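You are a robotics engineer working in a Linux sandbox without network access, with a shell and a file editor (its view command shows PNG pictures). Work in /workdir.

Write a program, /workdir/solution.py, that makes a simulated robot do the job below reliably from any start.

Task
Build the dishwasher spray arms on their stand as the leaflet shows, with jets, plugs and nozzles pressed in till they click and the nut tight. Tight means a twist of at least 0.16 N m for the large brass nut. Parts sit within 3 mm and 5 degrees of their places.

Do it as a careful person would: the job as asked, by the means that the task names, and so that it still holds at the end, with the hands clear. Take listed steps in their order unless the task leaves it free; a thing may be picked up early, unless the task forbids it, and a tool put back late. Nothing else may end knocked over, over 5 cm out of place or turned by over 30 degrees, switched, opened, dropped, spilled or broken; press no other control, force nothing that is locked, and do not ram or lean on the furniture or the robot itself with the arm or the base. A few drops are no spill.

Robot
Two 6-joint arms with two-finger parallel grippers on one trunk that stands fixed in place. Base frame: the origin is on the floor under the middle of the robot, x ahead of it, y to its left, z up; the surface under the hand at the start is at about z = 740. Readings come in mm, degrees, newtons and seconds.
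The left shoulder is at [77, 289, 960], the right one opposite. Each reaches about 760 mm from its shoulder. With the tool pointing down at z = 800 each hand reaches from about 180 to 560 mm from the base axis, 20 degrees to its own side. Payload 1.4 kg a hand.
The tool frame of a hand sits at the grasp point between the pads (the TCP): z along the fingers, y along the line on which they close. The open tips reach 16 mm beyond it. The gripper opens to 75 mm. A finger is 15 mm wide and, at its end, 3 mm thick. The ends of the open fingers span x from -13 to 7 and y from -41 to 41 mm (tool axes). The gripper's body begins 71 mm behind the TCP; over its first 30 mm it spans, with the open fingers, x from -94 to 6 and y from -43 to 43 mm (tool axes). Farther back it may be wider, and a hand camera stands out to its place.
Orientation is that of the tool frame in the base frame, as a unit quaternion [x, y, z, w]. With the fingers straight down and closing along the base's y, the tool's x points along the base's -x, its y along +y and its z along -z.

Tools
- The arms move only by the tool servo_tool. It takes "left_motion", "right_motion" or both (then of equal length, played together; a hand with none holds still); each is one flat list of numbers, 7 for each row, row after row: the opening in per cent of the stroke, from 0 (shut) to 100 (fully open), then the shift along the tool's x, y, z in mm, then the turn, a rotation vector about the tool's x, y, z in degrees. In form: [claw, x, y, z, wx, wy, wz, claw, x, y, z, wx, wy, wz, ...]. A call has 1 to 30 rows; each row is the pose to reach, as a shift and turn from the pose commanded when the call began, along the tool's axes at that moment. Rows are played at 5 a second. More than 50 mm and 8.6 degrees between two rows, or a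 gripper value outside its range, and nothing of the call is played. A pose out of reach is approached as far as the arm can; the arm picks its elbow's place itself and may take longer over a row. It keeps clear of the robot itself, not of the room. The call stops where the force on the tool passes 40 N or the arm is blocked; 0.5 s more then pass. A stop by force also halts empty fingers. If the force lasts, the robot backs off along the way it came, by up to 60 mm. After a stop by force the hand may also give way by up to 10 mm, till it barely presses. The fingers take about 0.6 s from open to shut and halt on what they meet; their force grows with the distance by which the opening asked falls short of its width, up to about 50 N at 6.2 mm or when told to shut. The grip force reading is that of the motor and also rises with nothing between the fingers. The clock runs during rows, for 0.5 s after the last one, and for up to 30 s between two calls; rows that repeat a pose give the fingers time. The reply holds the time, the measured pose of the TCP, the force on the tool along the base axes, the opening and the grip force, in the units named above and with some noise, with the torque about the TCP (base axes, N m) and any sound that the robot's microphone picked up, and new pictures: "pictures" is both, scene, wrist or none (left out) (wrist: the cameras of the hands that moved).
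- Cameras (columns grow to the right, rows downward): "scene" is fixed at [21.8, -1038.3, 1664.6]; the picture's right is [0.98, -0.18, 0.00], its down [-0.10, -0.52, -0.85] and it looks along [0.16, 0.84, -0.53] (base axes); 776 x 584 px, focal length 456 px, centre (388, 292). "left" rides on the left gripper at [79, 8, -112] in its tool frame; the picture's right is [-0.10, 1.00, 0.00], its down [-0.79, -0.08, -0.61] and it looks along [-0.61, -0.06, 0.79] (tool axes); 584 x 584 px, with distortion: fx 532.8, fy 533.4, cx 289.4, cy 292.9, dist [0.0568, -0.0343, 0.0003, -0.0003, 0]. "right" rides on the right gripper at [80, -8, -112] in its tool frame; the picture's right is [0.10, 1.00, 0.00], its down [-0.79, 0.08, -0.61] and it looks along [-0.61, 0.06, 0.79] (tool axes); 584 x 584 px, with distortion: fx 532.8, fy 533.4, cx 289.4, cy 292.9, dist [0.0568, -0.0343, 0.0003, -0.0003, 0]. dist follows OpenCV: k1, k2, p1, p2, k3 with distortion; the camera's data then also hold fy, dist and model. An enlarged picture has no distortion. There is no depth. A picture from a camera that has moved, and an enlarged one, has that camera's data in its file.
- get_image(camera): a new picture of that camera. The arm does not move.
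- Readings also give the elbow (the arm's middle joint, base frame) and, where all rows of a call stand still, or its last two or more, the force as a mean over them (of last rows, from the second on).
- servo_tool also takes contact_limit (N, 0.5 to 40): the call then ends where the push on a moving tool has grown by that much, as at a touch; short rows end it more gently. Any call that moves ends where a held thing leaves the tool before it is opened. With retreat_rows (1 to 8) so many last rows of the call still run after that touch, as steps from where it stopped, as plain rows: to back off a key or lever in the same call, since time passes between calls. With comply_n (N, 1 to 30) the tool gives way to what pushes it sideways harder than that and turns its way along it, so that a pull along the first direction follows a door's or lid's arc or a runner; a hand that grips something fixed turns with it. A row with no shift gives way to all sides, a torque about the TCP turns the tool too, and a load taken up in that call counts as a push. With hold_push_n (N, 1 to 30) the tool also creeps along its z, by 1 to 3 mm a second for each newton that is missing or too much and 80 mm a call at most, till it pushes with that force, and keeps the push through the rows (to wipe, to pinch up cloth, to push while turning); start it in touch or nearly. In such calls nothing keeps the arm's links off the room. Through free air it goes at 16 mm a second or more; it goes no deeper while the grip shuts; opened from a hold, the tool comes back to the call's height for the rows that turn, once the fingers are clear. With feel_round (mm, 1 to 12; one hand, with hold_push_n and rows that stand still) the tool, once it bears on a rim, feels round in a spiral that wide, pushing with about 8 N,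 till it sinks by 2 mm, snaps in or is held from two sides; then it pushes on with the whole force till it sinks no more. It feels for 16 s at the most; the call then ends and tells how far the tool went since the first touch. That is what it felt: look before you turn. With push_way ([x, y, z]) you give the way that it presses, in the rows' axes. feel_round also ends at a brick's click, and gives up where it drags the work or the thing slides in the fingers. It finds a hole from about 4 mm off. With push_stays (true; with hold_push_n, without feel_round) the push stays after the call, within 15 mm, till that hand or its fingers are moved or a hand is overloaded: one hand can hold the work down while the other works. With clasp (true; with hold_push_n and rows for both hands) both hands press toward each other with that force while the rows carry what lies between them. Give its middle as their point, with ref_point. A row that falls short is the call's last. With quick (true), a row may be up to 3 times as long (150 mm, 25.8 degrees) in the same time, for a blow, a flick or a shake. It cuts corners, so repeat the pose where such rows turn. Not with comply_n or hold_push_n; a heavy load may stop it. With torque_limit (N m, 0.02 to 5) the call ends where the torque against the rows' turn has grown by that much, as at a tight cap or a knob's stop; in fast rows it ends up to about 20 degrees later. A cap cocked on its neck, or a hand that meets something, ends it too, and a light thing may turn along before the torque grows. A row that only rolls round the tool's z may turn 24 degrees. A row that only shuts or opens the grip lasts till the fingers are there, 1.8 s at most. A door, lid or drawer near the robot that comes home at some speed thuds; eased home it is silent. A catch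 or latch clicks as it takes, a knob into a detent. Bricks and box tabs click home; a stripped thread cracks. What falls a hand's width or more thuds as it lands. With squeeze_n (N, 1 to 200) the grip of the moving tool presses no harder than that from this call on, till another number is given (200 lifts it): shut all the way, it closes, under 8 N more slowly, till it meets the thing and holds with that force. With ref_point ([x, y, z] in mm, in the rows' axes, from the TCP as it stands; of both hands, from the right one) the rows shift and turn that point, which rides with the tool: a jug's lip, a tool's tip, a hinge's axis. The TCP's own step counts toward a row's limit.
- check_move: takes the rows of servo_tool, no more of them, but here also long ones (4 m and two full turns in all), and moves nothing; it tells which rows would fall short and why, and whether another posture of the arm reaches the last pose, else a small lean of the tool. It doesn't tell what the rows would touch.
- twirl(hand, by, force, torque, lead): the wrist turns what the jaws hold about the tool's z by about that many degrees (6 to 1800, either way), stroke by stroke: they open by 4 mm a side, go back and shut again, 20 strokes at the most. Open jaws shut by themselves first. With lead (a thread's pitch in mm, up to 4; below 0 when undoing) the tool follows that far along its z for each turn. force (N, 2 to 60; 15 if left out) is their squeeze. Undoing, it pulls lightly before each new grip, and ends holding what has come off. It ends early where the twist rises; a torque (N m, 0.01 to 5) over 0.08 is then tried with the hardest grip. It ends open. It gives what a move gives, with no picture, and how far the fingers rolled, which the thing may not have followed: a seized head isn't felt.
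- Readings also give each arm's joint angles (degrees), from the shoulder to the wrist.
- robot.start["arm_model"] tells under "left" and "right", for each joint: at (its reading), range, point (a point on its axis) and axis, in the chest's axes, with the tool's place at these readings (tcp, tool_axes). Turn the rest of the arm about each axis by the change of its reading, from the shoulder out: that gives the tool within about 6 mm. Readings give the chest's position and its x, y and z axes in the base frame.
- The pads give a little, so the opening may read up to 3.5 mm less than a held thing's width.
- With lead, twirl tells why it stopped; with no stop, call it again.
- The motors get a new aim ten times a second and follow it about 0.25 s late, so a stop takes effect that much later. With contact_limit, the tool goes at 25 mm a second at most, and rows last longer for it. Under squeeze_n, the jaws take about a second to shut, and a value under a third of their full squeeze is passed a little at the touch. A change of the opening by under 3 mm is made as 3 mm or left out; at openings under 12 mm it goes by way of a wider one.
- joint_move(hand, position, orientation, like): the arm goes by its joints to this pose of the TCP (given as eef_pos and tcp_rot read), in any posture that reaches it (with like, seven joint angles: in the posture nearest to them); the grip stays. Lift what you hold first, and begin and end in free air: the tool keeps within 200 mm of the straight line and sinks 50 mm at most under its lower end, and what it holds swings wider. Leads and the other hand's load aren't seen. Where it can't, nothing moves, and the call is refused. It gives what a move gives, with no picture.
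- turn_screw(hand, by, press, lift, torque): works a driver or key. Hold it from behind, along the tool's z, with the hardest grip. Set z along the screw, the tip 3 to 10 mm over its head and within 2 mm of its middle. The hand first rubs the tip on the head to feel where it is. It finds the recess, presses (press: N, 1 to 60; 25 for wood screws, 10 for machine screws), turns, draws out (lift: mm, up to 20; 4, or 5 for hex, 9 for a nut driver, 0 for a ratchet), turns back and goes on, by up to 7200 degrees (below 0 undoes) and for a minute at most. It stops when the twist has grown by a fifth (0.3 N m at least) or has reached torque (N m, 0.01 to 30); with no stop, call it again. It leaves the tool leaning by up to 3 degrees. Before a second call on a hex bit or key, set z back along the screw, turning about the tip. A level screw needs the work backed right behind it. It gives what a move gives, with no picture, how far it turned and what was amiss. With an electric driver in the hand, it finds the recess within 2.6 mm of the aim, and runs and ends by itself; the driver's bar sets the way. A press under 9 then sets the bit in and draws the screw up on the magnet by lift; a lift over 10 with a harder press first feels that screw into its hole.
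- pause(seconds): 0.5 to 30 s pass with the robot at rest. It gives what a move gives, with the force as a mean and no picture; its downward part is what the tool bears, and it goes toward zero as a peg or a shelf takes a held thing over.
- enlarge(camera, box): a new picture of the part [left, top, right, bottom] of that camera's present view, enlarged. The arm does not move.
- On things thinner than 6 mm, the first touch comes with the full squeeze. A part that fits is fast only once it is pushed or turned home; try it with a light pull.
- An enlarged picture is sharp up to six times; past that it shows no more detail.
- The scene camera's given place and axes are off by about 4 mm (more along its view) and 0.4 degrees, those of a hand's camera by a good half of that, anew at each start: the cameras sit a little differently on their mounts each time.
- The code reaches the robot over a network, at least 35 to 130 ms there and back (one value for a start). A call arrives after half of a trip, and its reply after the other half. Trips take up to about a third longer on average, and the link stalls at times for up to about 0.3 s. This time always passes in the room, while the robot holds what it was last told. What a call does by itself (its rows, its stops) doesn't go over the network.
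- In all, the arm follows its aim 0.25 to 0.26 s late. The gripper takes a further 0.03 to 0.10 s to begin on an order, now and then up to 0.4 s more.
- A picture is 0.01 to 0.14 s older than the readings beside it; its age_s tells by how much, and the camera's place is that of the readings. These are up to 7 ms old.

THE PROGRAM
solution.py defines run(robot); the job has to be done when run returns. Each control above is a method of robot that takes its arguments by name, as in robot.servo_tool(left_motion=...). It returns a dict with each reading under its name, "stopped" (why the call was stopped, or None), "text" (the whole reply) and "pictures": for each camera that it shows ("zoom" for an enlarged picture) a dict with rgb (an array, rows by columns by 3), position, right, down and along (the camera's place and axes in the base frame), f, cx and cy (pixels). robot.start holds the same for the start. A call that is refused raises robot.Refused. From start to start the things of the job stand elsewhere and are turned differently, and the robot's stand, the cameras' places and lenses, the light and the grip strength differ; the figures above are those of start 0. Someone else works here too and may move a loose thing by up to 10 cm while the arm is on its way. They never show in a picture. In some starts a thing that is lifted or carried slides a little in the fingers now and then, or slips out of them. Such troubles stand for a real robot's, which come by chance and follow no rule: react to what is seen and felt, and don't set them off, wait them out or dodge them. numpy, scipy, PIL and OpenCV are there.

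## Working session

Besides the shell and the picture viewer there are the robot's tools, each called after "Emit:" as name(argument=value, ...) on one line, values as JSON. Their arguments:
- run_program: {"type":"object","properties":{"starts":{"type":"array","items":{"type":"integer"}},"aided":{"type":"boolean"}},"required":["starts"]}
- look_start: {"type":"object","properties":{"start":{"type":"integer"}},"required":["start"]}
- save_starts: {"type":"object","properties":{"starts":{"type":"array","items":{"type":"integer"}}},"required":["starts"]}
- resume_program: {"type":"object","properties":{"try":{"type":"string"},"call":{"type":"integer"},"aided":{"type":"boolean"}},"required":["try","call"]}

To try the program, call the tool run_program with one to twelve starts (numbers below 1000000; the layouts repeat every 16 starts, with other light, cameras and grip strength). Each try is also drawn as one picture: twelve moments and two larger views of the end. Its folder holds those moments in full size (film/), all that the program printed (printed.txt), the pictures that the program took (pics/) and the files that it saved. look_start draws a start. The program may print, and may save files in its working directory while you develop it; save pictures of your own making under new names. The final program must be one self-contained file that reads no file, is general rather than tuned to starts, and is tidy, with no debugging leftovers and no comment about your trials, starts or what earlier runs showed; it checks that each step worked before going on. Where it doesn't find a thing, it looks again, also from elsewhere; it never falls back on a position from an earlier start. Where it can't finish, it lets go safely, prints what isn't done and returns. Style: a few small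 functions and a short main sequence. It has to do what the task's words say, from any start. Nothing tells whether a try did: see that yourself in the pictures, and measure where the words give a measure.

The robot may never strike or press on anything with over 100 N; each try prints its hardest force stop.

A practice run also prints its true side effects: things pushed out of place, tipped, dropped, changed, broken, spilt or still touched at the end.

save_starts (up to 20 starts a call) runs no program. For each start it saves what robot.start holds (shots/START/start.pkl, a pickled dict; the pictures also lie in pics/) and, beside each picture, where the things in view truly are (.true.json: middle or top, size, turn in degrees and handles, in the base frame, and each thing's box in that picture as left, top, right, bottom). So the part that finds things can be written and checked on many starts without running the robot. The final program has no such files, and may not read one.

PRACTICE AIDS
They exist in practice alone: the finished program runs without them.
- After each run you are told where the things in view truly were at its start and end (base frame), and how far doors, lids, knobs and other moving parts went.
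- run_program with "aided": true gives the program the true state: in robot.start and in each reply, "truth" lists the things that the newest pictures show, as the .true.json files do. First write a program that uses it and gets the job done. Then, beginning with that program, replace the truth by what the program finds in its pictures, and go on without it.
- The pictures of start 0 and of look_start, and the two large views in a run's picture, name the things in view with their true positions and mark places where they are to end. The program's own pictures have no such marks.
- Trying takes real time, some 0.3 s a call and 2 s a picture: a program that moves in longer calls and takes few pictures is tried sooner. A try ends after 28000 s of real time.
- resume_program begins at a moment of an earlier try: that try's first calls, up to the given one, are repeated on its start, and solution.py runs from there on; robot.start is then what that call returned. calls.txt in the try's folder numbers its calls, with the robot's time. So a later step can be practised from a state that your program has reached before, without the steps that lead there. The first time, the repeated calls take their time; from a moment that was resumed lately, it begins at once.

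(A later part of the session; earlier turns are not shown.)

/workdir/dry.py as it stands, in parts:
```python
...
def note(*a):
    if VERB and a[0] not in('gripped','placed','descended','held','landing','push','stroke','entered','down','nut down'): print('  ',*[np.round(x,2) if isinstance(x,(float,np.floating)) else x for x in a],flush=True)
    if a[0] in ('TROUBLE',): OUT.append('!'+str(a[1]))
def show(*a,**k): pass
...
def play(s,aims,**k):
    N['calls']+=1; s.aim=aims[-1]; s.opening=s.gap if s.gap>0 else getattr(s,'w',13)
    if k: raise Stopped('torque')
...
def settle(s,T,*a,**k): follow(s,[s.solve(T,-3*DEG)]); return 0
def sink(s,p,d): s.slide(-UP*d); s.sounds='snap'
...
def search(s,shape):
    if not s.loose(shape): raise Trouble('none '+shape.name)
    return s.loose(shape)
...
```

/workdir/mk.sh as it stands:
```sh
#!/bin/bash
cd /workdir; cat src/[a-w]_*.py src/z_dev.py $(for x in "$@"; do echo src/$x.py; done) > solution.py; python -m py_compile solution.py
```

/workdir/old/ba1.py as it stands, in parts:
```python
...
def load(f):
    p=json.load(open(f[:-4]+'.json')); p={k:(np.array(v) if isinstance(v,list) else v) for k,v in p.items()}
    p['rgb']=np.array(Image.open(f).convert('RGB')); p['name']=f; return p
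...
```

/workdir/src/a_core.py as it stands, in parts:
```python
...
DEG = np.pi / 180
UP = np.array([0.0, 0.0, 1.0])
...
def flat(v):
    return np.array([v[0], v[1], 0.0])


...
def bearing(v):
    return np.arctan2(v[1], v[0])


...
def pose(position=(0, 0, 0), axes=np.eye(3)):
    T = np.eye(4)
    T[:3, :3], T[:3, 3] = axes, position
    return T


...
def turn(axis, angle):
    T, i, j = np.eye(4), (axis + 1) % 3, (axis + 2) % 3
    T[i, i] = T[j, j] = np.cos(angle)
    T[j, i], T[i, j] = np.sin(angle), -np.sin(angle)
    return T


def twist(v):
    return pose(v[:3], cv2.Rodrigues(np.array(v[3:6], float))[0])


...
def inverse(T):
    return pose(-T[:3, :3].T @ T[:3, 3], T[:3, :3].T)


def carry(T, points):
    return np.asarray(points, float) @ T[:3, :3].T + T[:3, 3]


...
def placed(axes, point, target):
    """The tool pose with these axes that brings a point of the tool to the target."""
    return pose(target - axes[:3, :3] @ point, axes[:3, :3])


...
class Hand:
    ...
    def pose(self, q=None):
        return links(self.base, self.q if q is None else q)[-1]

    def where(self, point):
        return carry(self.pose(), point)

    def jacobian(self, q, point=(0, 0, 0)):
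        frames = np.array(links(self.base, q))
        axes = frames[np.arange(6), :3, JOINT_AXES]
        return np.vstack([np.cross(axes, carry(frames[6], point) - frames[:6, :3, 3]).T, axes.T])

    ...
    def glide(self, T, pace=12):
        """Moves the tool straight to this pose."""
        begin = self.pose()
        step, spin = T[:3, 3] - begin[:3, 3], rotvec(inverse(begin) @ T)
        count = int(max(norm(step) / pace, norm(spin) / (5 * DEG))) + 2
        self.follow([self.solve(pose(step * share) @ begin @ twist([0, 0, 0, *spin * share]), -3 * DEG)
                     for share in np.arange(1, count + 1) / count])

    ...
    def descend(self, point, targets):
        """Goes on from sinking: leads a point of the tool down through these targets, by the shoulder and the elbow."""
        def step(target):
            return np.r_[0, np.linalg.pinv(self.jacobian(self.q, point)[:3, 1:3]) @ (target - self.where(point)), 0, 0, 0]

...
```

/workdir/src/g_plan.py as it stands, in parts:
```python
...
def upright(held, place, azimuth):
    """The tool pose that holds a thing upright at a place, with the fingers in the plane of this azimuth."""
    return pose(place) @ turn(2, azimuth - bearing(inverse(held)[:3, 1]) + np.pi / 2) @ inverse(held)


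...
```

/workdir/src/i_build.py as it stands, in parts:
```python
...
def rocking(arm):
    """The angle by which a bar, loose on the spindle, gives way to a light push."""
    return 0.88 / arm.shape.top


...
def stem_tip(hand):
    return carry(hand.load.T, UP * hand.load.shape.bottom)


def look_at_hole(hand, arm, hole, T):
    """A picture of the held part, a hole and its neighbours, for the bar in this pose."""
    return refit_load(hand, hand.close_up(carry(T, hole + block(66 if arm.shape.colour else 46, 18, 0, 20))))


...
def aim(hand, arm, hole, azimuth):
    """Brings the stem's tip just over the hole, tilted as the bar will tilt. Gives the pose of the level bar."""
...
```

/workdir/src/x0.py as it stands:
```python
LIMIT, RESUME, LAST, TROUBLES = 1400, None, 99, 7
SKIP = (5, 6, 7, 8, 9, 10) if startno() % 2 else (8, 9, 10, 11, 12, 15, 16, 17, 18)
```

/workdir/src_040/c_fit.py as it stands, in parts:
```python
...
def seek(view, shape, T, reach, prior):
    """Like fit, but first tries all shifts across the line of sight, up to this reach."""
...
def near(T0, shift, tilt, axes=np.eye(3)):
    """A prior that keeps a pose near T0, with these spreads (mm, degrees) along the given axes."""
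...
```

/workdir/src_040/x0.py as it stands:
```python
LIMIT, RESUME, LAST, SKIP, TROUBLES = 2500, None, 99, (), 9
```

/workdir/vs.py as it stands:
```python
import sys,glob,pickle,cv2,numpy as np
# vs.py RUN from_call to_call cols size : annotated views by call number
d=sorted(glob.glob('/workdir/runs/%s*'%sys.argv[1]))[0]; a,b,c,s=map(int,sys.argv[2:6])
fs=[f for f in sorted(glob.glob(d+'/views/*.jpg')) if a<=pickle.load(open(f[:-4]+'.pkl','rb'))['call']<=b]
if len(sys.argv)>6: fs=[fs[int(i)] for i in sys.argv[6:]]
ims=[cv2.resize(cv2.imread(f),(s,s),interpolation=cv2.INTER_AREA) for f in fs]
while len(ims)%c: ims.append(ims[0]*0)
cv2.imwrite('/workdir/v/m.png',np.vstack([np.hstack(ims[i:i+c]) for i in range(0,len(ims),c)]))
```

```bash
cd /workdir; cat > q31.py <<'E'
import glob,re,sys
rows=[]
for f in sorted(glob.glob('runs/%s*/notes.txt'%sys.argv[1])):
    L=open(f).read().split('\n'); step=''
    for i,l in enumerate(L):
        m=re.search(r'===== \d+ (\w+)',l)
        if m: step=m.group(1)
        if ' setting ' in l: hand=l.split()[3][0]
        if 'landing' in l: land=l.split()[-2:]
        if ' descended ' in l:
            v=lambda s:[[float(x) for x in g.split()] for g in re.findall(r'\[([-\d. e+]+)\]',s[s.index(']')+1:])]
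            j=i+1
            while j<len(L) and ' miss ' not in L[j]: j+=1
            if j>=len(L): continue
            k=j
            while k<len(L) and ' measure ' not in L[k] and '=====' not in L[k]: k+=1
            seg=''.join(L[j:k]); d=v(l)[0]; m=v(L[j])
            rows.append((step[0],round(d[2]),'%s %s c%s land %s d %5.1f %5.1f %5.1f miss %5.1f %5.1f %5.1f tilt %5.1f %5.1f sc %s n%d %s'%(f[14:16],hand,l[1:].split()[0],land[0],*d,*m[0],*m[1],L[j].split()[-1],seg.count(' miss '),'SNAP' if 'snap' in seg else '')))
for r in sorted(rows): print(r[0],r[2])
E
python q31.py 042
```

```text
j 68 l c179 land 0.36 d   0.3   0.4  -7.5 miss   0.1  -0.0  -0.7 tilt   3.7  -0.1 sc 0.8 n1 SNAP
j 76 l c163 land 0.2 d   0.6  -0.1  -8.3 miss   0.1   0.3  -1.3 tilt  -4.0   0.5 sc 0.81 n1 SNAP
j 70 l c180 land 0.35 d   1.2   0.3  -6.7 miss  -0.1   0.1  -0.4 tilt   3.4  -0.4 sc 0.7 n1 SNAP
j 72 l c167 land 0.14 d   0.0   0.1  -7.1 miss  -0.3  -2.6   0.3 tilt   4.5  -1.0 sc 0.8 n3 SNAP
j 74 l c202 land 0.39 d  -0.2  -0.2  -6.9 miss   0.0  -0.3  -0.8 tilt   3.6  -0.5 sc 0.71 n1 SNAP
j 78 r c282 land 0.46 d  -0.2  -0.9  -6.7 miss   0.1  -0.0  -0.2 tilt  -4.0  -0.2 sc 0.92 n1 SNAP
j 68 r c233 land 0.41 d   0.7  -0.6  -5.7 miss   0.1  -0.1  -1.1 tilt   3.8   0.0 sc 0.76 n1 SNAP
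j 70 l c154 land 0.42 d   0.9  -1.0  -6.2 miss   1.3  -3.6   0.4 tilt   3.5  -0.8 sc 0.73 n3 
j 72 l c209 land 0.33 d  -0.4   0.0  -6.1 miss  -0.2   0.1  -1.6 tilt   3.6  -1.1 sc 0.8 n1 SNAP
j 74 l c250 land 0.42 d   0.4  -0.5  -5.6 miss  -0.1  -0.2  -0.8 tilt   3.9  -0.8 sc 0.77 n1 SNAP
j 76 l c206 land 0.09 d  -0.2   0.2  -6.0 miss  -0.0   0.4  -1.1 tilt  -4.2   0.5 sc 0.83 n1 SNAP
j 68 l c134 land 0.26 d   0.0  -1.3  -5.0 miss   0.3   0.2   0.6 tilt  -2.8   3.7 sc 0.85 n1 SNAP
j 78 l c163 land 0.34 d  -0.3  -1.8  -5.2 miss   0.1  -0.1  -0.9 tilt   4.0  -1.9 sc 0.83 n1 SNAP
j 78 r c216 land 0.15 d   0.6  -1.5  -5.0 miss   0.2   0.0  -0.6 tilt  -4.1  -0.1 sc 0.9 n1 SNAP
j 70 l c212 land 0.06 d   0.9   0.3  -4.4 miss  -0.1   0.0   0.1 tilt   3.1   0.2 sc 0.67 n1 SNAP
j 70 l c240 land 0.18 d   1.1  -0.5  -1.9 miss   0.1   0.2  -0.2 tilt   1.4  -1.8 sc 0.54 n1 SNAP
j 74 l c294 land 0.25 d  -0.7   0.1  -1.6 miss  -0.2  -0.1  -1.2 tilt  -0.4  -0.4 sc 0.7 n1 SNAP
j 72 l c273 land 0.34 d  -0.7  -0.2  -0.9 miss  -0.1   0.1  -0.8 tilt  -0.3  -0.5 sc 0.67 n1 SNAP
j 76 l c251 land 0.45 d   0.3  -0.0  -1.3 miss   0.2   0.0  -0.9 tilt   0.2   0.2 sc 0.73 n1 SNAP
n 79 l c541 land 0.37 d  -0.7   0.1 -13.8 miss  -0.7  -3.4   0.8 tilt  -8.5   4.5 sc 0.91 n3 
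n 75 r c461 land 0.47 d   0.8  -0.3 -12.7 miss   1.3   1.9  -0.1 tilt  -7.0   0.1 sc 0.83 n3 
n 75 r c559 land 0.42 d   0.5  -0.3 -12.7 miss  -1.8  -2.6  -5.0 tilt  -8.2   1.9 sc 0.09 n2 
n 79 r c431 land 0.45 d   0.3   0.3 -12.9 miss   0.5  -8.4   3.2 tilt  -8.7  -6.1 sc 0.16 n2 
n 79 r c449 land 0.39 d   0.5   0.5 -12.7 miss  -0.2   4.0   1.7 tilt  -6.4  -1.1 sc 0.79 n3 
n 71 r c301 land 0.42 d   0.0   0.0 -11.9 miss  -0.1   0.3   0.1 tilt  -6.8  -1.8 sc 0.77 n1 SNAP
n 71 r c515 land 0.43 d  -0.8   0.8 -12.1 miss  -2.1  12.9   0.1 tilt   9.1  -1.5 sc 0.91 n3 
n 71 r c535 land 0.08 d  -0.1   0.2 -12.2 miss  -0.7  -3.3   0.3 tilt   8.2  -1.6 sc 0.8 n3 
n 71 r c566 land 0.31 d  -0.6   0.1 -12.0 miss  -1.4  -8.2  -0.4 tilt   7.8   0.8 sc 0.82 n3 
n 73 l c383 land 0.12 d   1.2  -1.0 -12.0 miss   1.6  -6.4  -0.5 tilt  -7.0  -0.5 sc 0.81 n3 
n 73 l c434 land 0.34 d   0.6  -0.2 -11.9 miss   1.8  -6.5   0.4 tilt  -8.3   0.8 sc 0.75 n3 
n 75 l c397 land 0.46 d  -0.2   0.5 -11.5 miss   0.7  -2.9   1.1 tilt   5.5   4.1 sc 0.93 n3 
n 75 r c278 land 0.28 d   0.4   0.5 -11.8 miss   0.5  -5.9   1.9 tilt  -8.5   1.9 sc 0.85 n3 
n 75 r c338 land 0.25 d  -0.6  -0.3 -12.4 miss   0.8 -10.5  -4.2 tilt  -8.9  -0.1 sc 0.12 n2 
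n 75 r c488 land 0.47 d   0.3  -0.1 -11.7 miss   1.1  -7.3  -0.9 tilt  -8.2   1.2 sc 0.85 n3 
n 75 r c513 land 0.34 d   0.5  -0.2 -11.6 miss   1.3  -3.6   0.9 tilt  -7.6  -1.6 sc 0.87 n3 
n 79 l c575 land 0.52 d  -0.6   0.3 -11.6 miss  -0.8  -6.0  -0.4 tilt -10.0   3.9 sc 0.93 n3 
n 73 l c409 land 0.36 d   2.9  -1.8 -11.2 miss   4.6  -7.4   0.4 tilt -10.4   3.5 sc 0.76 n3 
n 73 r c268 land 0.51 d   0.7   0.4 -10.6 miss   0.2  -3.4   1.1 tilt  -6.3  -1.9 sc 0.76 n3 
n 73 r c297 land 0.5 d   0.7  -0.1 -11.5 miss   0.3  -1.7   4.0 tilt  -8.9  -1.4 sc 0.77 n3 
n 73 r c322 land 0.39 d   0.8   0.7 -10.6 miss   2.0 -11.5   0.7 tilt  -7.4  -1.2 sc 0.76 n3 
n 73 r c495 land 0.27 d   0.1  -0.4 -11.2 miss   0.8   4.1   2.9 tilt -10.8  -4.4 sc 0.86 n3 
n 73 r c530 land 0.49 d   0.4   0.9 -11.1 miss  -0.2  -0.4   0.7 tilt  -7.1   0.2 sc 0.91 n1 SNAP
n 75 l c428 land 0.25 d   0.4  -0.2 -11.1 miss   0.2   0.1   0.4 tilt   6.8  -2.0 sc 0.92 n1 SNAP
n 75 r c577 land 0.46 d   0.4  -0.5 -10.7 miss   0.3  -2.1   0.3 tilt  -7.6  -1.4 sc 0.84 n3 SNAP
n 77 r c327 land 0.33 d  -0.1  -0.5 -11.1 miss  -0.3  -7.3   0.9 tilt   6.3  -0.5 sc 0.92 n3 
n 77 r c349 land 0.27 d  -1.4  -0.8 -11.4 miss  -1.5   4.9   0.7 tilt   6.5  -0.9 sc 0.97 n3 
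n 79 l c501 land 0.38 d   0.7  -1.1 -11.4 miss   1.8   6.5   3.8 tilt -10.0   4.9 sc 0.94 n3 
n 79 r c294 land 0.16 d   0.9  -0.2 -10.8 miss   1.6   2.6   0.5 tilt  -6.2   0.1 sc 0.91 n4 
n 79 r c357 land 0.23 d   1.3   0.0 -11.2 miss   1.6  -8.2   0.6 tilt  -6.9   0.5 sc 0.97 n3 
n 79 r c407 land 0.34 d   1.7   1.5 -11.2 miss   1.7   2.5  -0.6 tilt  -5.5  -0.8 sc 0.83 n3 
n 75 r c310 land 0.07 d  -0.8  -0.7 -10.0 miss   0.1   6.2   1.0 tilt  -6.1   0.2 sc 0.87 n3 
n 77 r c303 land 0.09 d  -1.6  -0.5 -10.3 miss  -1.8   3.4   0.8 tilt   6.1  -1.0 sc 0.95 n3 
n 79 r c328 land 0.34 d   1.1   0.5 -10.0 miss   2.0  -6.7   1.1 tilt  -7.0   0.9 sc 0.96 n3 
n 79 r c626 land 0.17 d   1.7   0.5  -9.6 miss   3.1   6.5   0.0 tilt  -6.2  -0.2 sc 0.91 n2 
n 71 r c381 land 0.57 d   0.1  -0.4  -6.9 miss   0.6  -0.5  -9.2 tilt   1.6  -0.6 sc 0.45 n2 
n 71 r c407 land 0.44 d   0.2   0.3  -6.0 miss  -0.2  -1.0  -8.0 tilt   1.9   0.1 sc 0.46 n4 
n 71 r c612 land 0.44 d   0.6  -0.1  -5.9 miss   0.1  -0.1  -0.5 tilt   6.0   1.0 sc 0.75 n1 SNAP
n 73 r c575 land 0.46 d  -0.3   0.6  -4.5 miss  -1.3   0.1   1.1 tilt  -4.3  -0.4 sc 0.36 n4 
n 71 r c353 land 0.05 d   0.2  -0.1  -4.5 miss  -0.5  -0.6   0.0 tilt  -4.7  -2.7 sc 0.35 n2 
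n 71 r c461 land 0.33 d  -0.4   0.0  -3.5 miss  -0.2   0.0   0.2 tilt  -4.7  -0.9 sc 0.73 n1 SNAP
p 71 l c218 land 0.43 d   0.1  -0.2 -13.2 miss   0.9   0.8  -6.2 tilt  -3.8   2.5 sc 0.86 n2 SNAP
p 71 l c158 land 0.15 d   0.6   1.0 -11.8 miss  -0.3   0.2  -7.6 tilt   2.3  -2.0 sc 0.93 n1 SNAP
p 69 l c198 land 0.32 d   0.0  -0.5 -10.6 miss   0.3  -0.1  -5.8 tilt   2.6  -5.6 sc 0.79 n1 SNAP
p 69 l c309 land 0.2 d   0.2  -0.0 -10.9 miss   0.3  -0.4  -7.0 tilt  -3.4   0.9 sc 0.9 n2 SNAP
p 73 l c144 land 0.07 d  -0.0   0.7 -11.1 miss  -0.4   0.3  -7.2 tilt   2.6  -1.2 sc 0.88 n1 SNAP
p 75 l c149 land 0.42 d   0.5   0.6 -11.5 miss   0.5  -0.2  -9.2 tilt   2.2   0.2 sc 0.89 n1 SNAP
p 75 r c204 land 0.33 d   0.2   0.1 -11.0 miss   0.2   0.3  -8.0 tilt  -1.5  -1.5 sc 0.91 n1 SNAP
p 73 l c188 land 0.47 d  -0.5   0.0  -9.7 miss   0.8   0.3  -8.0 tilt  -0.7  -0.1 sc 0.85 n2 SNAP
p 77 l c143 land 0.36 d  -0.3  -0.3 -10.2 miss  -0.1  -0.5  -7.7 tilt   0.8  -1.2 sc 0.84 n1 SNAP
p 77 r c205 land 0.12 d   0.7  -0.1  -9.7 miss   0.8   0.1  -7.3 tilt  -1.2  -1.0 sc 0.9 n3 SNAP
p 79 l c194 land 0.49 d   0.6  -0.8  -9.9 miss   1.0   0.8  -5.5 tilt  -2.0   4.0 sc 0.88 n3 SNAP
p 79 l c154 land 0.45 d  -0.2   0.5  -9.4 miss  -0.3   0.3  -7.0 tilt   2.6  -0.1 sc 0.79 n1 SNAP
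```

```bash
cd /workdir; grep "CHECKPOINT 15" runs/042_start73/notes.txt; cat > src/x5.py <<'E'
def probe(hand, arm, hole, level, tag):
    tip = hand.where(stem_tip(hand))
    depth = (carry(level, hole) - tip)[2]
    swung = turn(2, bearing((tip - level[:3, 3]) * hole[0]))
    a = np.clip(depth / (abs(hole[0]) - 16), 0, 0.13)
    S = placed(twist([0, 0, 0, *np.cross(UP, swung[:3, 0]) * np.sign(hole[0]) * a]) @ swung, hole, tip + UP * min(depth, 0.5))
    view = look_at_hole(hand, arm, hole, S)
    T, score = seek(view, arm.shape, S, 12, near(S, (2.5, 4, 1.5), (3, 0.7, 3), S[:3, :3]))
    note('PROBE', tag, 'hand', carry(inverse(level), tip) - hole, 'miss', carry(inverse(T), hand.where(stem_tip(hand))) - hole, 'tilt', (inverse(level) @ T)[:2, 2] / DEG, score)
    show(view, view.load, (arm.shape, T), text=tag)
    return hand.where(stem_tip(hand)) - carry(T, hole)

def lift(hand, level, hole, azimuth):
    mouth = carry(level, hole)
    hand.glide(placed(upright(hand.load.T, mouth, azimuth), stem_tip(hand), mouth + UP * 14), pace=4)

def experiment(hand, arm, hole, azimuth):
    give = (abs(hole[0]) - 16) * rocking(arm)
    for trial in EXP:
        aside = np.array([-np.sign(hole[0]) * 7, 0, 0]) * (trial in 'BD')
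        level = aim(hand, arm, hole + aside, azimuth); mouth = carry(level, hole + aside); tip = stem_tip(hand)
        if trial in 'AB':
            hand.sink(tip, (hand.where(tip) - mouth)[2] - 1.2); probe(hand, arm, hole, level, trial + ' above')
            lever = -hand.jacobian(hand.q, tip)[2, 1]
            for k in range(4):
                hand.play([hand.aim + np.eye(6)[1] * s / lever for s in (0.3, 0.6, 0.9, 0.9)]); probe(hand, arm, hole, level, trial + ' step%d' % k)
            for d in (5, 8.5, give + 1.5):
                hand.descend(tip, [mouth - UP * d]); probe(hand, arm, hole, level, trial + ' down')
        else:
            hand.sink(tip, (hand.where(tip) - mouth)[2] + 2)
            probe(hand, arm, hole, level, trial + ' sunk')
            hand.descend(tip, [mouth - UP * (1.5 + give * s) for s in (0.33, 0.66, 1)])
            probe(hand, arm, hole, level, trial + ' down')
        if trial in 'BD':
            for k in range(2):
                miss = probe(hand, arm, hole, level, trial + ' slide')
                hand.settle(pose(-flat(miss)) @ hand.pose(), tip, 0.3, UP, 1, tries=4)
            probe(hand, arm, hole, level, trial + ' slid')
        lift(hand, level, hole, azimuth)
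    raise KeyboardInterrupt

click_in = experiment
E
echo "LIMIT, RESUME, LAST, TROUBLES, SKIP, EXP = 420, '/workdir/runs/042_start73/cp_15.pkl', 99, 1, (), 'ABCDA'" > src/x0.py; ./mk.sh x0 x2 x5; python vs.py 042_start71 352 386 4 440
```

```text
[241 624s] CHECKPOINT 15 call 241
```

Emit:
resume_program(try="042_start73", call=241, aided=true)

```text
start 73: the program ran to its end; ended at 525 s after 127 calls; force stops 0; side effects: sa nozzle1 is still touched; picture: runs/043_start73/film.png
truly, at the start (base frame, mm): spray arm stand middle [527.0, -66.0, 812.0], turned -86.0 degrees; white bearing ring middle [428.0, -466.0, 749.0], turned -16.0 degrees; steel wash arm middle [386.0, -63.0, 765.0], turned -85.0 degrees; orange spacer middle [502.0, -481.0, 755.0], turned -64.0 degrees; green rinse arm middle [313.0, -26.0, 762.0], turned -87.0 degrees; white bearing ring middle [324.0, -316.0, 745.0], turned -153.0 degrees; blue wash jet middle [440.0, 284.0, 756.0], turned -114.0 degrees; blue wash jet middle [527.0, 213.0, 756.0], turned -31.0 degrees; blue wash jet middle [511.0, 161.0, 756.0], turned -9.0 degrees; blue wash jet middle [480.0, 326.0, 756.0], turned -86.0 degrees; blue wash jet middle [481.0, 142.0, 756.0], turned -1.0 degrees; red end plug middle [385.0, 206.0, 750.0], turned -144.0 degrees; yellow rinse nozzle middle [433.0, -339.0, 755.0], turned -14.0 degrees; yellow rinse nozzle middle [500.0, -437.0, 755.0], turned 112.0 degrees; yellow rinse nozzle middle [467.0, -394.0, 755.0], turned 126.0 degrees; yellow rinse nozzle middle [485.0, -269.0, 755.0], turned 56.0 degrees
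truly, at the end (base frame, mm): spray arm stand middle [527.0, -66.0, 812.0], turned -86.0 degrees; white bearing ring middle [527.0, -66.0, 785.0], turned 115.0 degrees; steel wash arm middle [527.0, -66.0, 801.0], turned 170.0 degrees; orange spacer middle [528.0, -66.0, 827.0], turned 15.0 degrees; green rinse arm middle [528.0, -66.0, 850.0], turned -160.0 degrees; white bearing ring middle [324.0, -316.0, 745.0], turned -153.0 degrees; blue wash jet middle [440.0, 284.0, 756.0], turned -114.0 degrees; blue wash jet middle [527.0, 213.0, 756.0], turned -31.0 degrees; blue wash jet middle [511.0, 161.0, 756.0], turned -9.0 degrees; blue wash jet middle [480.0, 326.0, 756.0], turned -86.0 degrees; blue wash jet middle [481.0, 142.0, 756.0], turned -1.0 degrees; red end plug middle [393.0, -41.0, 808.0], turned 141.0 degrees; red end plug middle [660.0, -91.0, 811.0], turned 76.0 degrees; yellow rinse nozzle middle [433.0, -339.0, 755.0], turned -14.0 degrees; yellow rinse nozzle middle [416.0, -111.0, 875.0], turned -54.0 degrees; yellow rinse nozzle middle [467.0, -394.0, 755.0], turned 126.0 degrees
```

```bash
cd /workdir; grep "PROBE\|FAILED\|TROUBLE\|heard" runs/043*/notes.txt | sed 's/ [0-9]*s\]/]/; s/  */ /g' | cut -c1-150
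```

```text
[21] PROBE A above hand [-0.24 -0.22 0.15] miss [ 0.08 -0.81 2.06] tilt [-1.28 0.41] 0.9
[23] PROBE A step0 hand [-0.17 -0.49 -0.21] miss [ 0.11 -0.8 1.85] tilt [-1.36 0.43] 0.89
[25] PROBE A step1 hand [-0.16 -0.59 -0.68] miss [-0.05 -0.91 2.05] tilt [-1.51 0.41] 0.9
[27] PROBE A step2 hand [-0.73 -0.66 -0.86] miss [-0.18 7.51 0.18] tilt [-0.67 0.44] 0.89
[29] PROBE A step3 hand [-0.61 -0.71 -2.16] miss [-0.53 7.61 0.05] tilt [-1.09 0.25] 0.9
[31] PROBE A down hand [ 0.12 -0.86 -5.61] miss [-0.01 7.44 -0.02] tilt [-2.8 -0.21] 0.92
[33] PROBE A down hand [ 1.44 -1.25 -6.71] miss [1.36 6.97 0.1 ] tilt [-3.51 -0.59] 0.91
[35] PROBE A down hand [ 0.61 -1.07 -10.48] miss [0.01 7.18 0.14] tilt [-5.51 -1.23] 0.91
[47] PROBE B above hand [ 7.04 -0.37 1.83] miss [ 7.26 -0.71 3.06] tilt [-1.46 0.27] 0.92
[49] PROBE B step0 hand [ 6.6 -0.35 0.49] miss [ 6.74 -0.49 1.21] tilt [-1.31 0.22] 0.92
[51] PROBE B step1 hand [ 6.55 -0.35 0.06] miss [ 6.61 -0.46 0.97] tilt [-1.28 0.22] 0.92
[53] PROBE B step2 hand [ 5.81 -0.19 -1.57] miss [ 6.48 -0.43 0.65] tilt [-1.78 0.25] 0.92
[55] PROBE B step3 hand [ 5.65 -0.26 -1.99] miss [ 6.46 -0.39 0.55] tilt [-1.89 0.18] 0.94
[57] PROBE B down hand [ 6.83 -0.68 -5.91] miss [ 7.11 -0.51 0.23] tilt [-3.67 -0.59] 0.93
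[59] PROBE B down hand [ 8.84 -1.57 -5.19] miss [ 9.38 -1.26 0.4 ] tilt [-3.5 -0.39] 0.94
[61] PROBE B down hand [ 8.02 -0.84 -10.22] miss [ 8.51 -1.14 0.32] tilt [-6.12 -1.06] 0.93
[62] PROBE B slide hand [ 8. -0.81 -10.17] miss [ 8.58 -1.14 0.28] tilt [-6.17 -1.12] 0.93
[66] PROBE B slide hand [-0.45 0.39 -9.71] miss [-0.15 -0.1 0.72] tilt [-5.85 -1.14] 0.92
[67] PROBE B slid hand [-0.46 0.36 -9.67] miss [-0.15 -0.07 0.58] tilt [-5.78 -1.13] 0.92
[79] PROBE C sunk hand [-0.83 -0.09 -1.2 ] miss [ 0.16 -6.5 1.26] tilt [-2.04 -0.11] 0.9
[83] PROBE C down hand [ 0.44 -0.7 -10.27] miss [ 0.75 -5.79 0.43] tilt [-6.27 -0.82] 0.96
[91] PROBE D sunk hand [ 6.98 -0.28 -0.67] miss [ 6.93 -0.61 1.18] tilt [-1.67 0.2 ] 0.93
[95] PROBE D down hand [ 5.3 0.37 -10.86] miss [4.76 0.13 0.43] tilt [-6.55 -0.86] 0.93
[96] PROBE D slide hand [ 5.4 0.4 -10.88] miss [4.8 0.14 0.48] tilt [-6.54 -0.86] 0.94
[101] PROBE D slide hand [ -0.45 0.84 -10.7 ] miss [-0.27 -0.17 0.87] tilt [-6.33 -0.73] 0.92
[104] PROBE D slid hand [ -0.36 0.98 -10.5 ] miss [-0.2 -0.15 0.64] tilt [-6.08 -0.79] 0.93
[112] PROBE A above hand [0.2 0. 3.21] miss [ 0.55 -0.21 2.98] tilt [-0.37 0.19] 0.9
[114] PROBE A step0 hand [-0.15 -0.18 2.16] miss [ 0.23 -0.1 1.82] tilt [-0.36 0.16] 0.89
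[116] PROBE A step1 hand [-0.26 -0.28 1.66] miss [ 0.24 -0.16 1.94] tilt [-0.78 0.19] 0.9
[118] PROBE A step2 hand [-0.3 -0.45 1.32] miss [-0.07 -0.02 0.92] tilt [-0.62 0.22] 0.89
[120] PROBE A step3 hand [-0.76 -0.36 -0.38] miss [-0.09 -3.35 1.05] tilt [-1.34 0.05] 0.89
[122] PROBE A down hand [-0.83 -0.43 -5.42] miss [ 0.16 -3.33 0.94] tilt [-3.89 -0.72] 0.93
[124] PROBE A down hand [-0.02 -0.76 -7.88] miss [ 0.75 -3.22 0.32] tilt [-4.99 -1.17] 0.94
[126] PROBE A down hand [ 0.7 -0.68 -10.74] miss [ 0.97 -3.29 0.58] tilt [-6.37 -1.03] 0.93
[127] FAILED Traceback (most recent call last):
```

View /workdir/v/m.png

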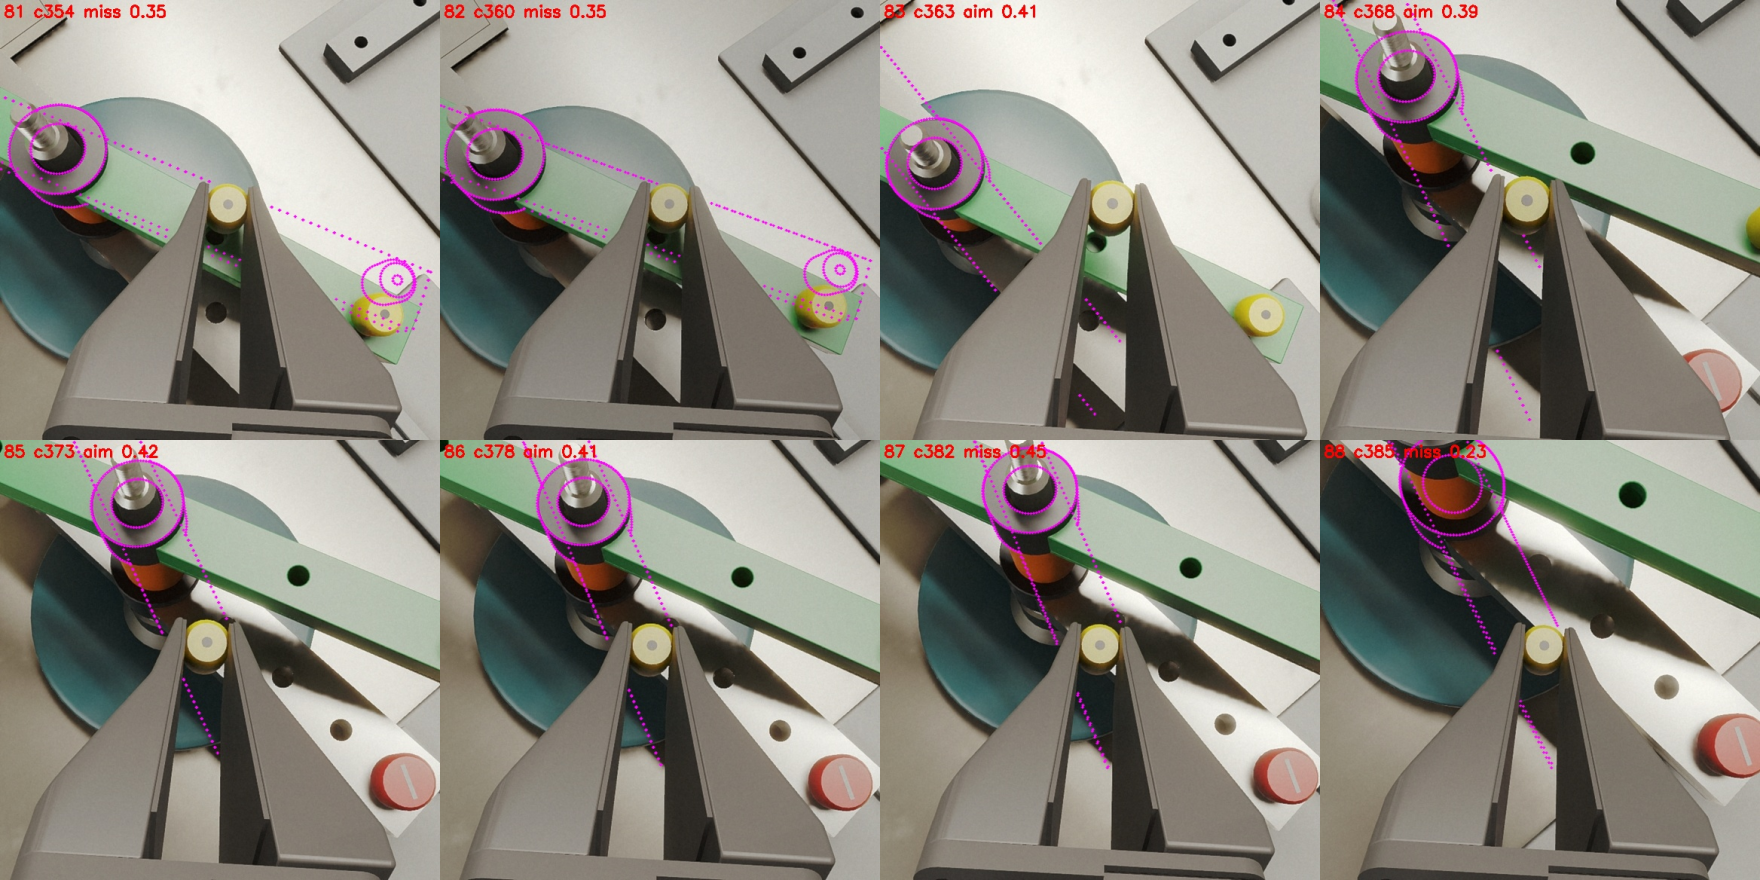

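```bash
cd /workdir; ls; wc -l src/*; cat mk.sh; cat src/x0.py; cat src/x5.py
```

```text
__pycache__
an16.py
an17.py
an17.txt
cmd.py
cp_dry.pkl
dl.py
dry.py
e1.py
e2.py
e3.py
e4.py
e51.pkl
ed.py
fing.pkl
fing2.pkl
fits.pkl
fix.pkl
kin.py
lg.py
mk.sh
model.pkl
montage.py
notes.txt
o1.txt
o2.txt
old
ov.py
pics
ps.py
q1.py
q10.py
q11.py
q12.py
q13.py
q14.py
q15.py
q16.py
q17.py
q18.py
q19.py
q2.py
q20.py
q21.py
q22.py
q23.py
q24.py
q25.py
q26.py
q27.py
q28.py
q29.py
q2b.py
q3.py
q30.py
q31.py
q4.py
q5.py
q6.py
q7.py
q8.py
q9.py
rp.py
runs
sh.py
shots
solution.py
src
src_040
st.sh
start0
sv.py
t.py
t2.py
v
vs.py
   390 src/a_core.py
   161 src/b_view.py
   288 src/c_fit.py
   128 src/d_world.py
    98 src/e_find.py
   213 src/f_bench.py
   160 src/g_plan.py
   141 src/h_handle.py
   478 src/i_build.py
    58 src/w_main.py
     1 src/x0.py
     8 src/x1.py
    21 src/x2.py
    36 src/x3.py
    15 src/x4.py
    42 src/x5.py
    79 src/z_dev.py
  2317 total
#!/bin/bash
cd /workdir; cat src/[a-w]_*.py src/z_dev.py $(for x in "$@"; do echo src/$x.py; done) > solution.py; python -m py_compile solution.py
LIMIT, RESUME, LAST, TROUBLES, SKIP, EXP = 420, '/workdir/runs/042_start73/cp_15.pkl', 99, 1, (), 'ABCDA'
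def probe(hand, arm, hole, level, tag):
    tip = hand.where(stem_tip(hand))
    depth = (carry(level, hole) - tip)[2]
    swung = turn(2, bearing((tip - level[:3, 3]) * hole[0]))
    a = np.clip(depth / (abs(hole[0]) - 16), 0, 0.13)
    S = placed(twist([0, 0, 0, *np.cross(UP, swung[:3, 0]) * np.sign(hole[0]) * a]) @ swung, hole, tip + UP * min(depth, 0.5))
    view = look_at_hole(hand, arm, hole, S)
    T, score = seek(view, arm.shape, S, 12, near(S, (2.5, 4, 1.5), (3, 0.7, 3), S[:3, :3]))
    note('PROBE', tag, 'hand', carry(inverse(level), tip) - hole, 'miss', carry(inverse(T), hand.where(stem_tip(hand))) - hole, 'tilt', (inverse(level) @ T)[:2, 2] / DEG, score)
    show(view, view.load, (arm.shape, T), text=tag)
    return hand.where(stem_tip(hand)) - carry(T, hole)

def lift(hand, level, hole, azimuth):
    mouth = carry(level, hole)
    hand.glide(placed(upright(hand.load.T, mouth, azimuth), stem_tip(hand), mouth + UP * 14), pace=4)

def experiment(hand, arm, hole, azimuth):
    give = (abs(hole[0]) - 16) * rocking(arm)
    for trial in EXP:
        aside = np.array([-np.sign(hole[0]) * 7, 0, 0]) * (trial in 'BD')
        level = aim(hand, arm, hole + aside, azimuth); mouth = carry(level, hole + aside); tip = stem_tip(hand)
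        if trial in 'AB':
            hand.sink(tip, (hand.where(tip) - mouth)[2] - 1.2); probe(hand, arm, hole, level, trial + ' above')
            lever = -hand.jacobian(hand.q, tip)[2, 1]
            for k in range(4):
                hand.play([hand.aim + np.eye(6)[1] * s / lever for s in (0.3, 0.6, 0.9, 0.9)]); probe(hand, arm, hole, level, trial + ' step%d' % k)
            for d in (5, 8.5, give + 1.5):
                hand.descend(tip, [mouth - UP * d]); probe(hand, arm, hole, level, trial + ' down')
        else:
            hand.sink(tip, (hand.where(tip) - mouth)[2] + 2)
            probe(hand, arm, hole, level, trial + ' sunk')
            hand.descend(tip, [mouth - UP * (1.5 + give * s) for s in (0.33, 0.66, 1)])
            probe(hand, arm, hole, level, trial + ' down')
        if trial in 'BD':
            for k in range(2):
                miss = probe(hand, arm, hole, level, trial + ' slide')
                hand.settle(pose(-flat(miss)) @ hand.pose(), tip, 0.3, UP, 1, tries=4)
            probe(hand, arm, hole, level, trial + ' slid')
        lift(hand, level, hole, azimuth)
    raise KeyboardInterrupt

click_in = experiment
```

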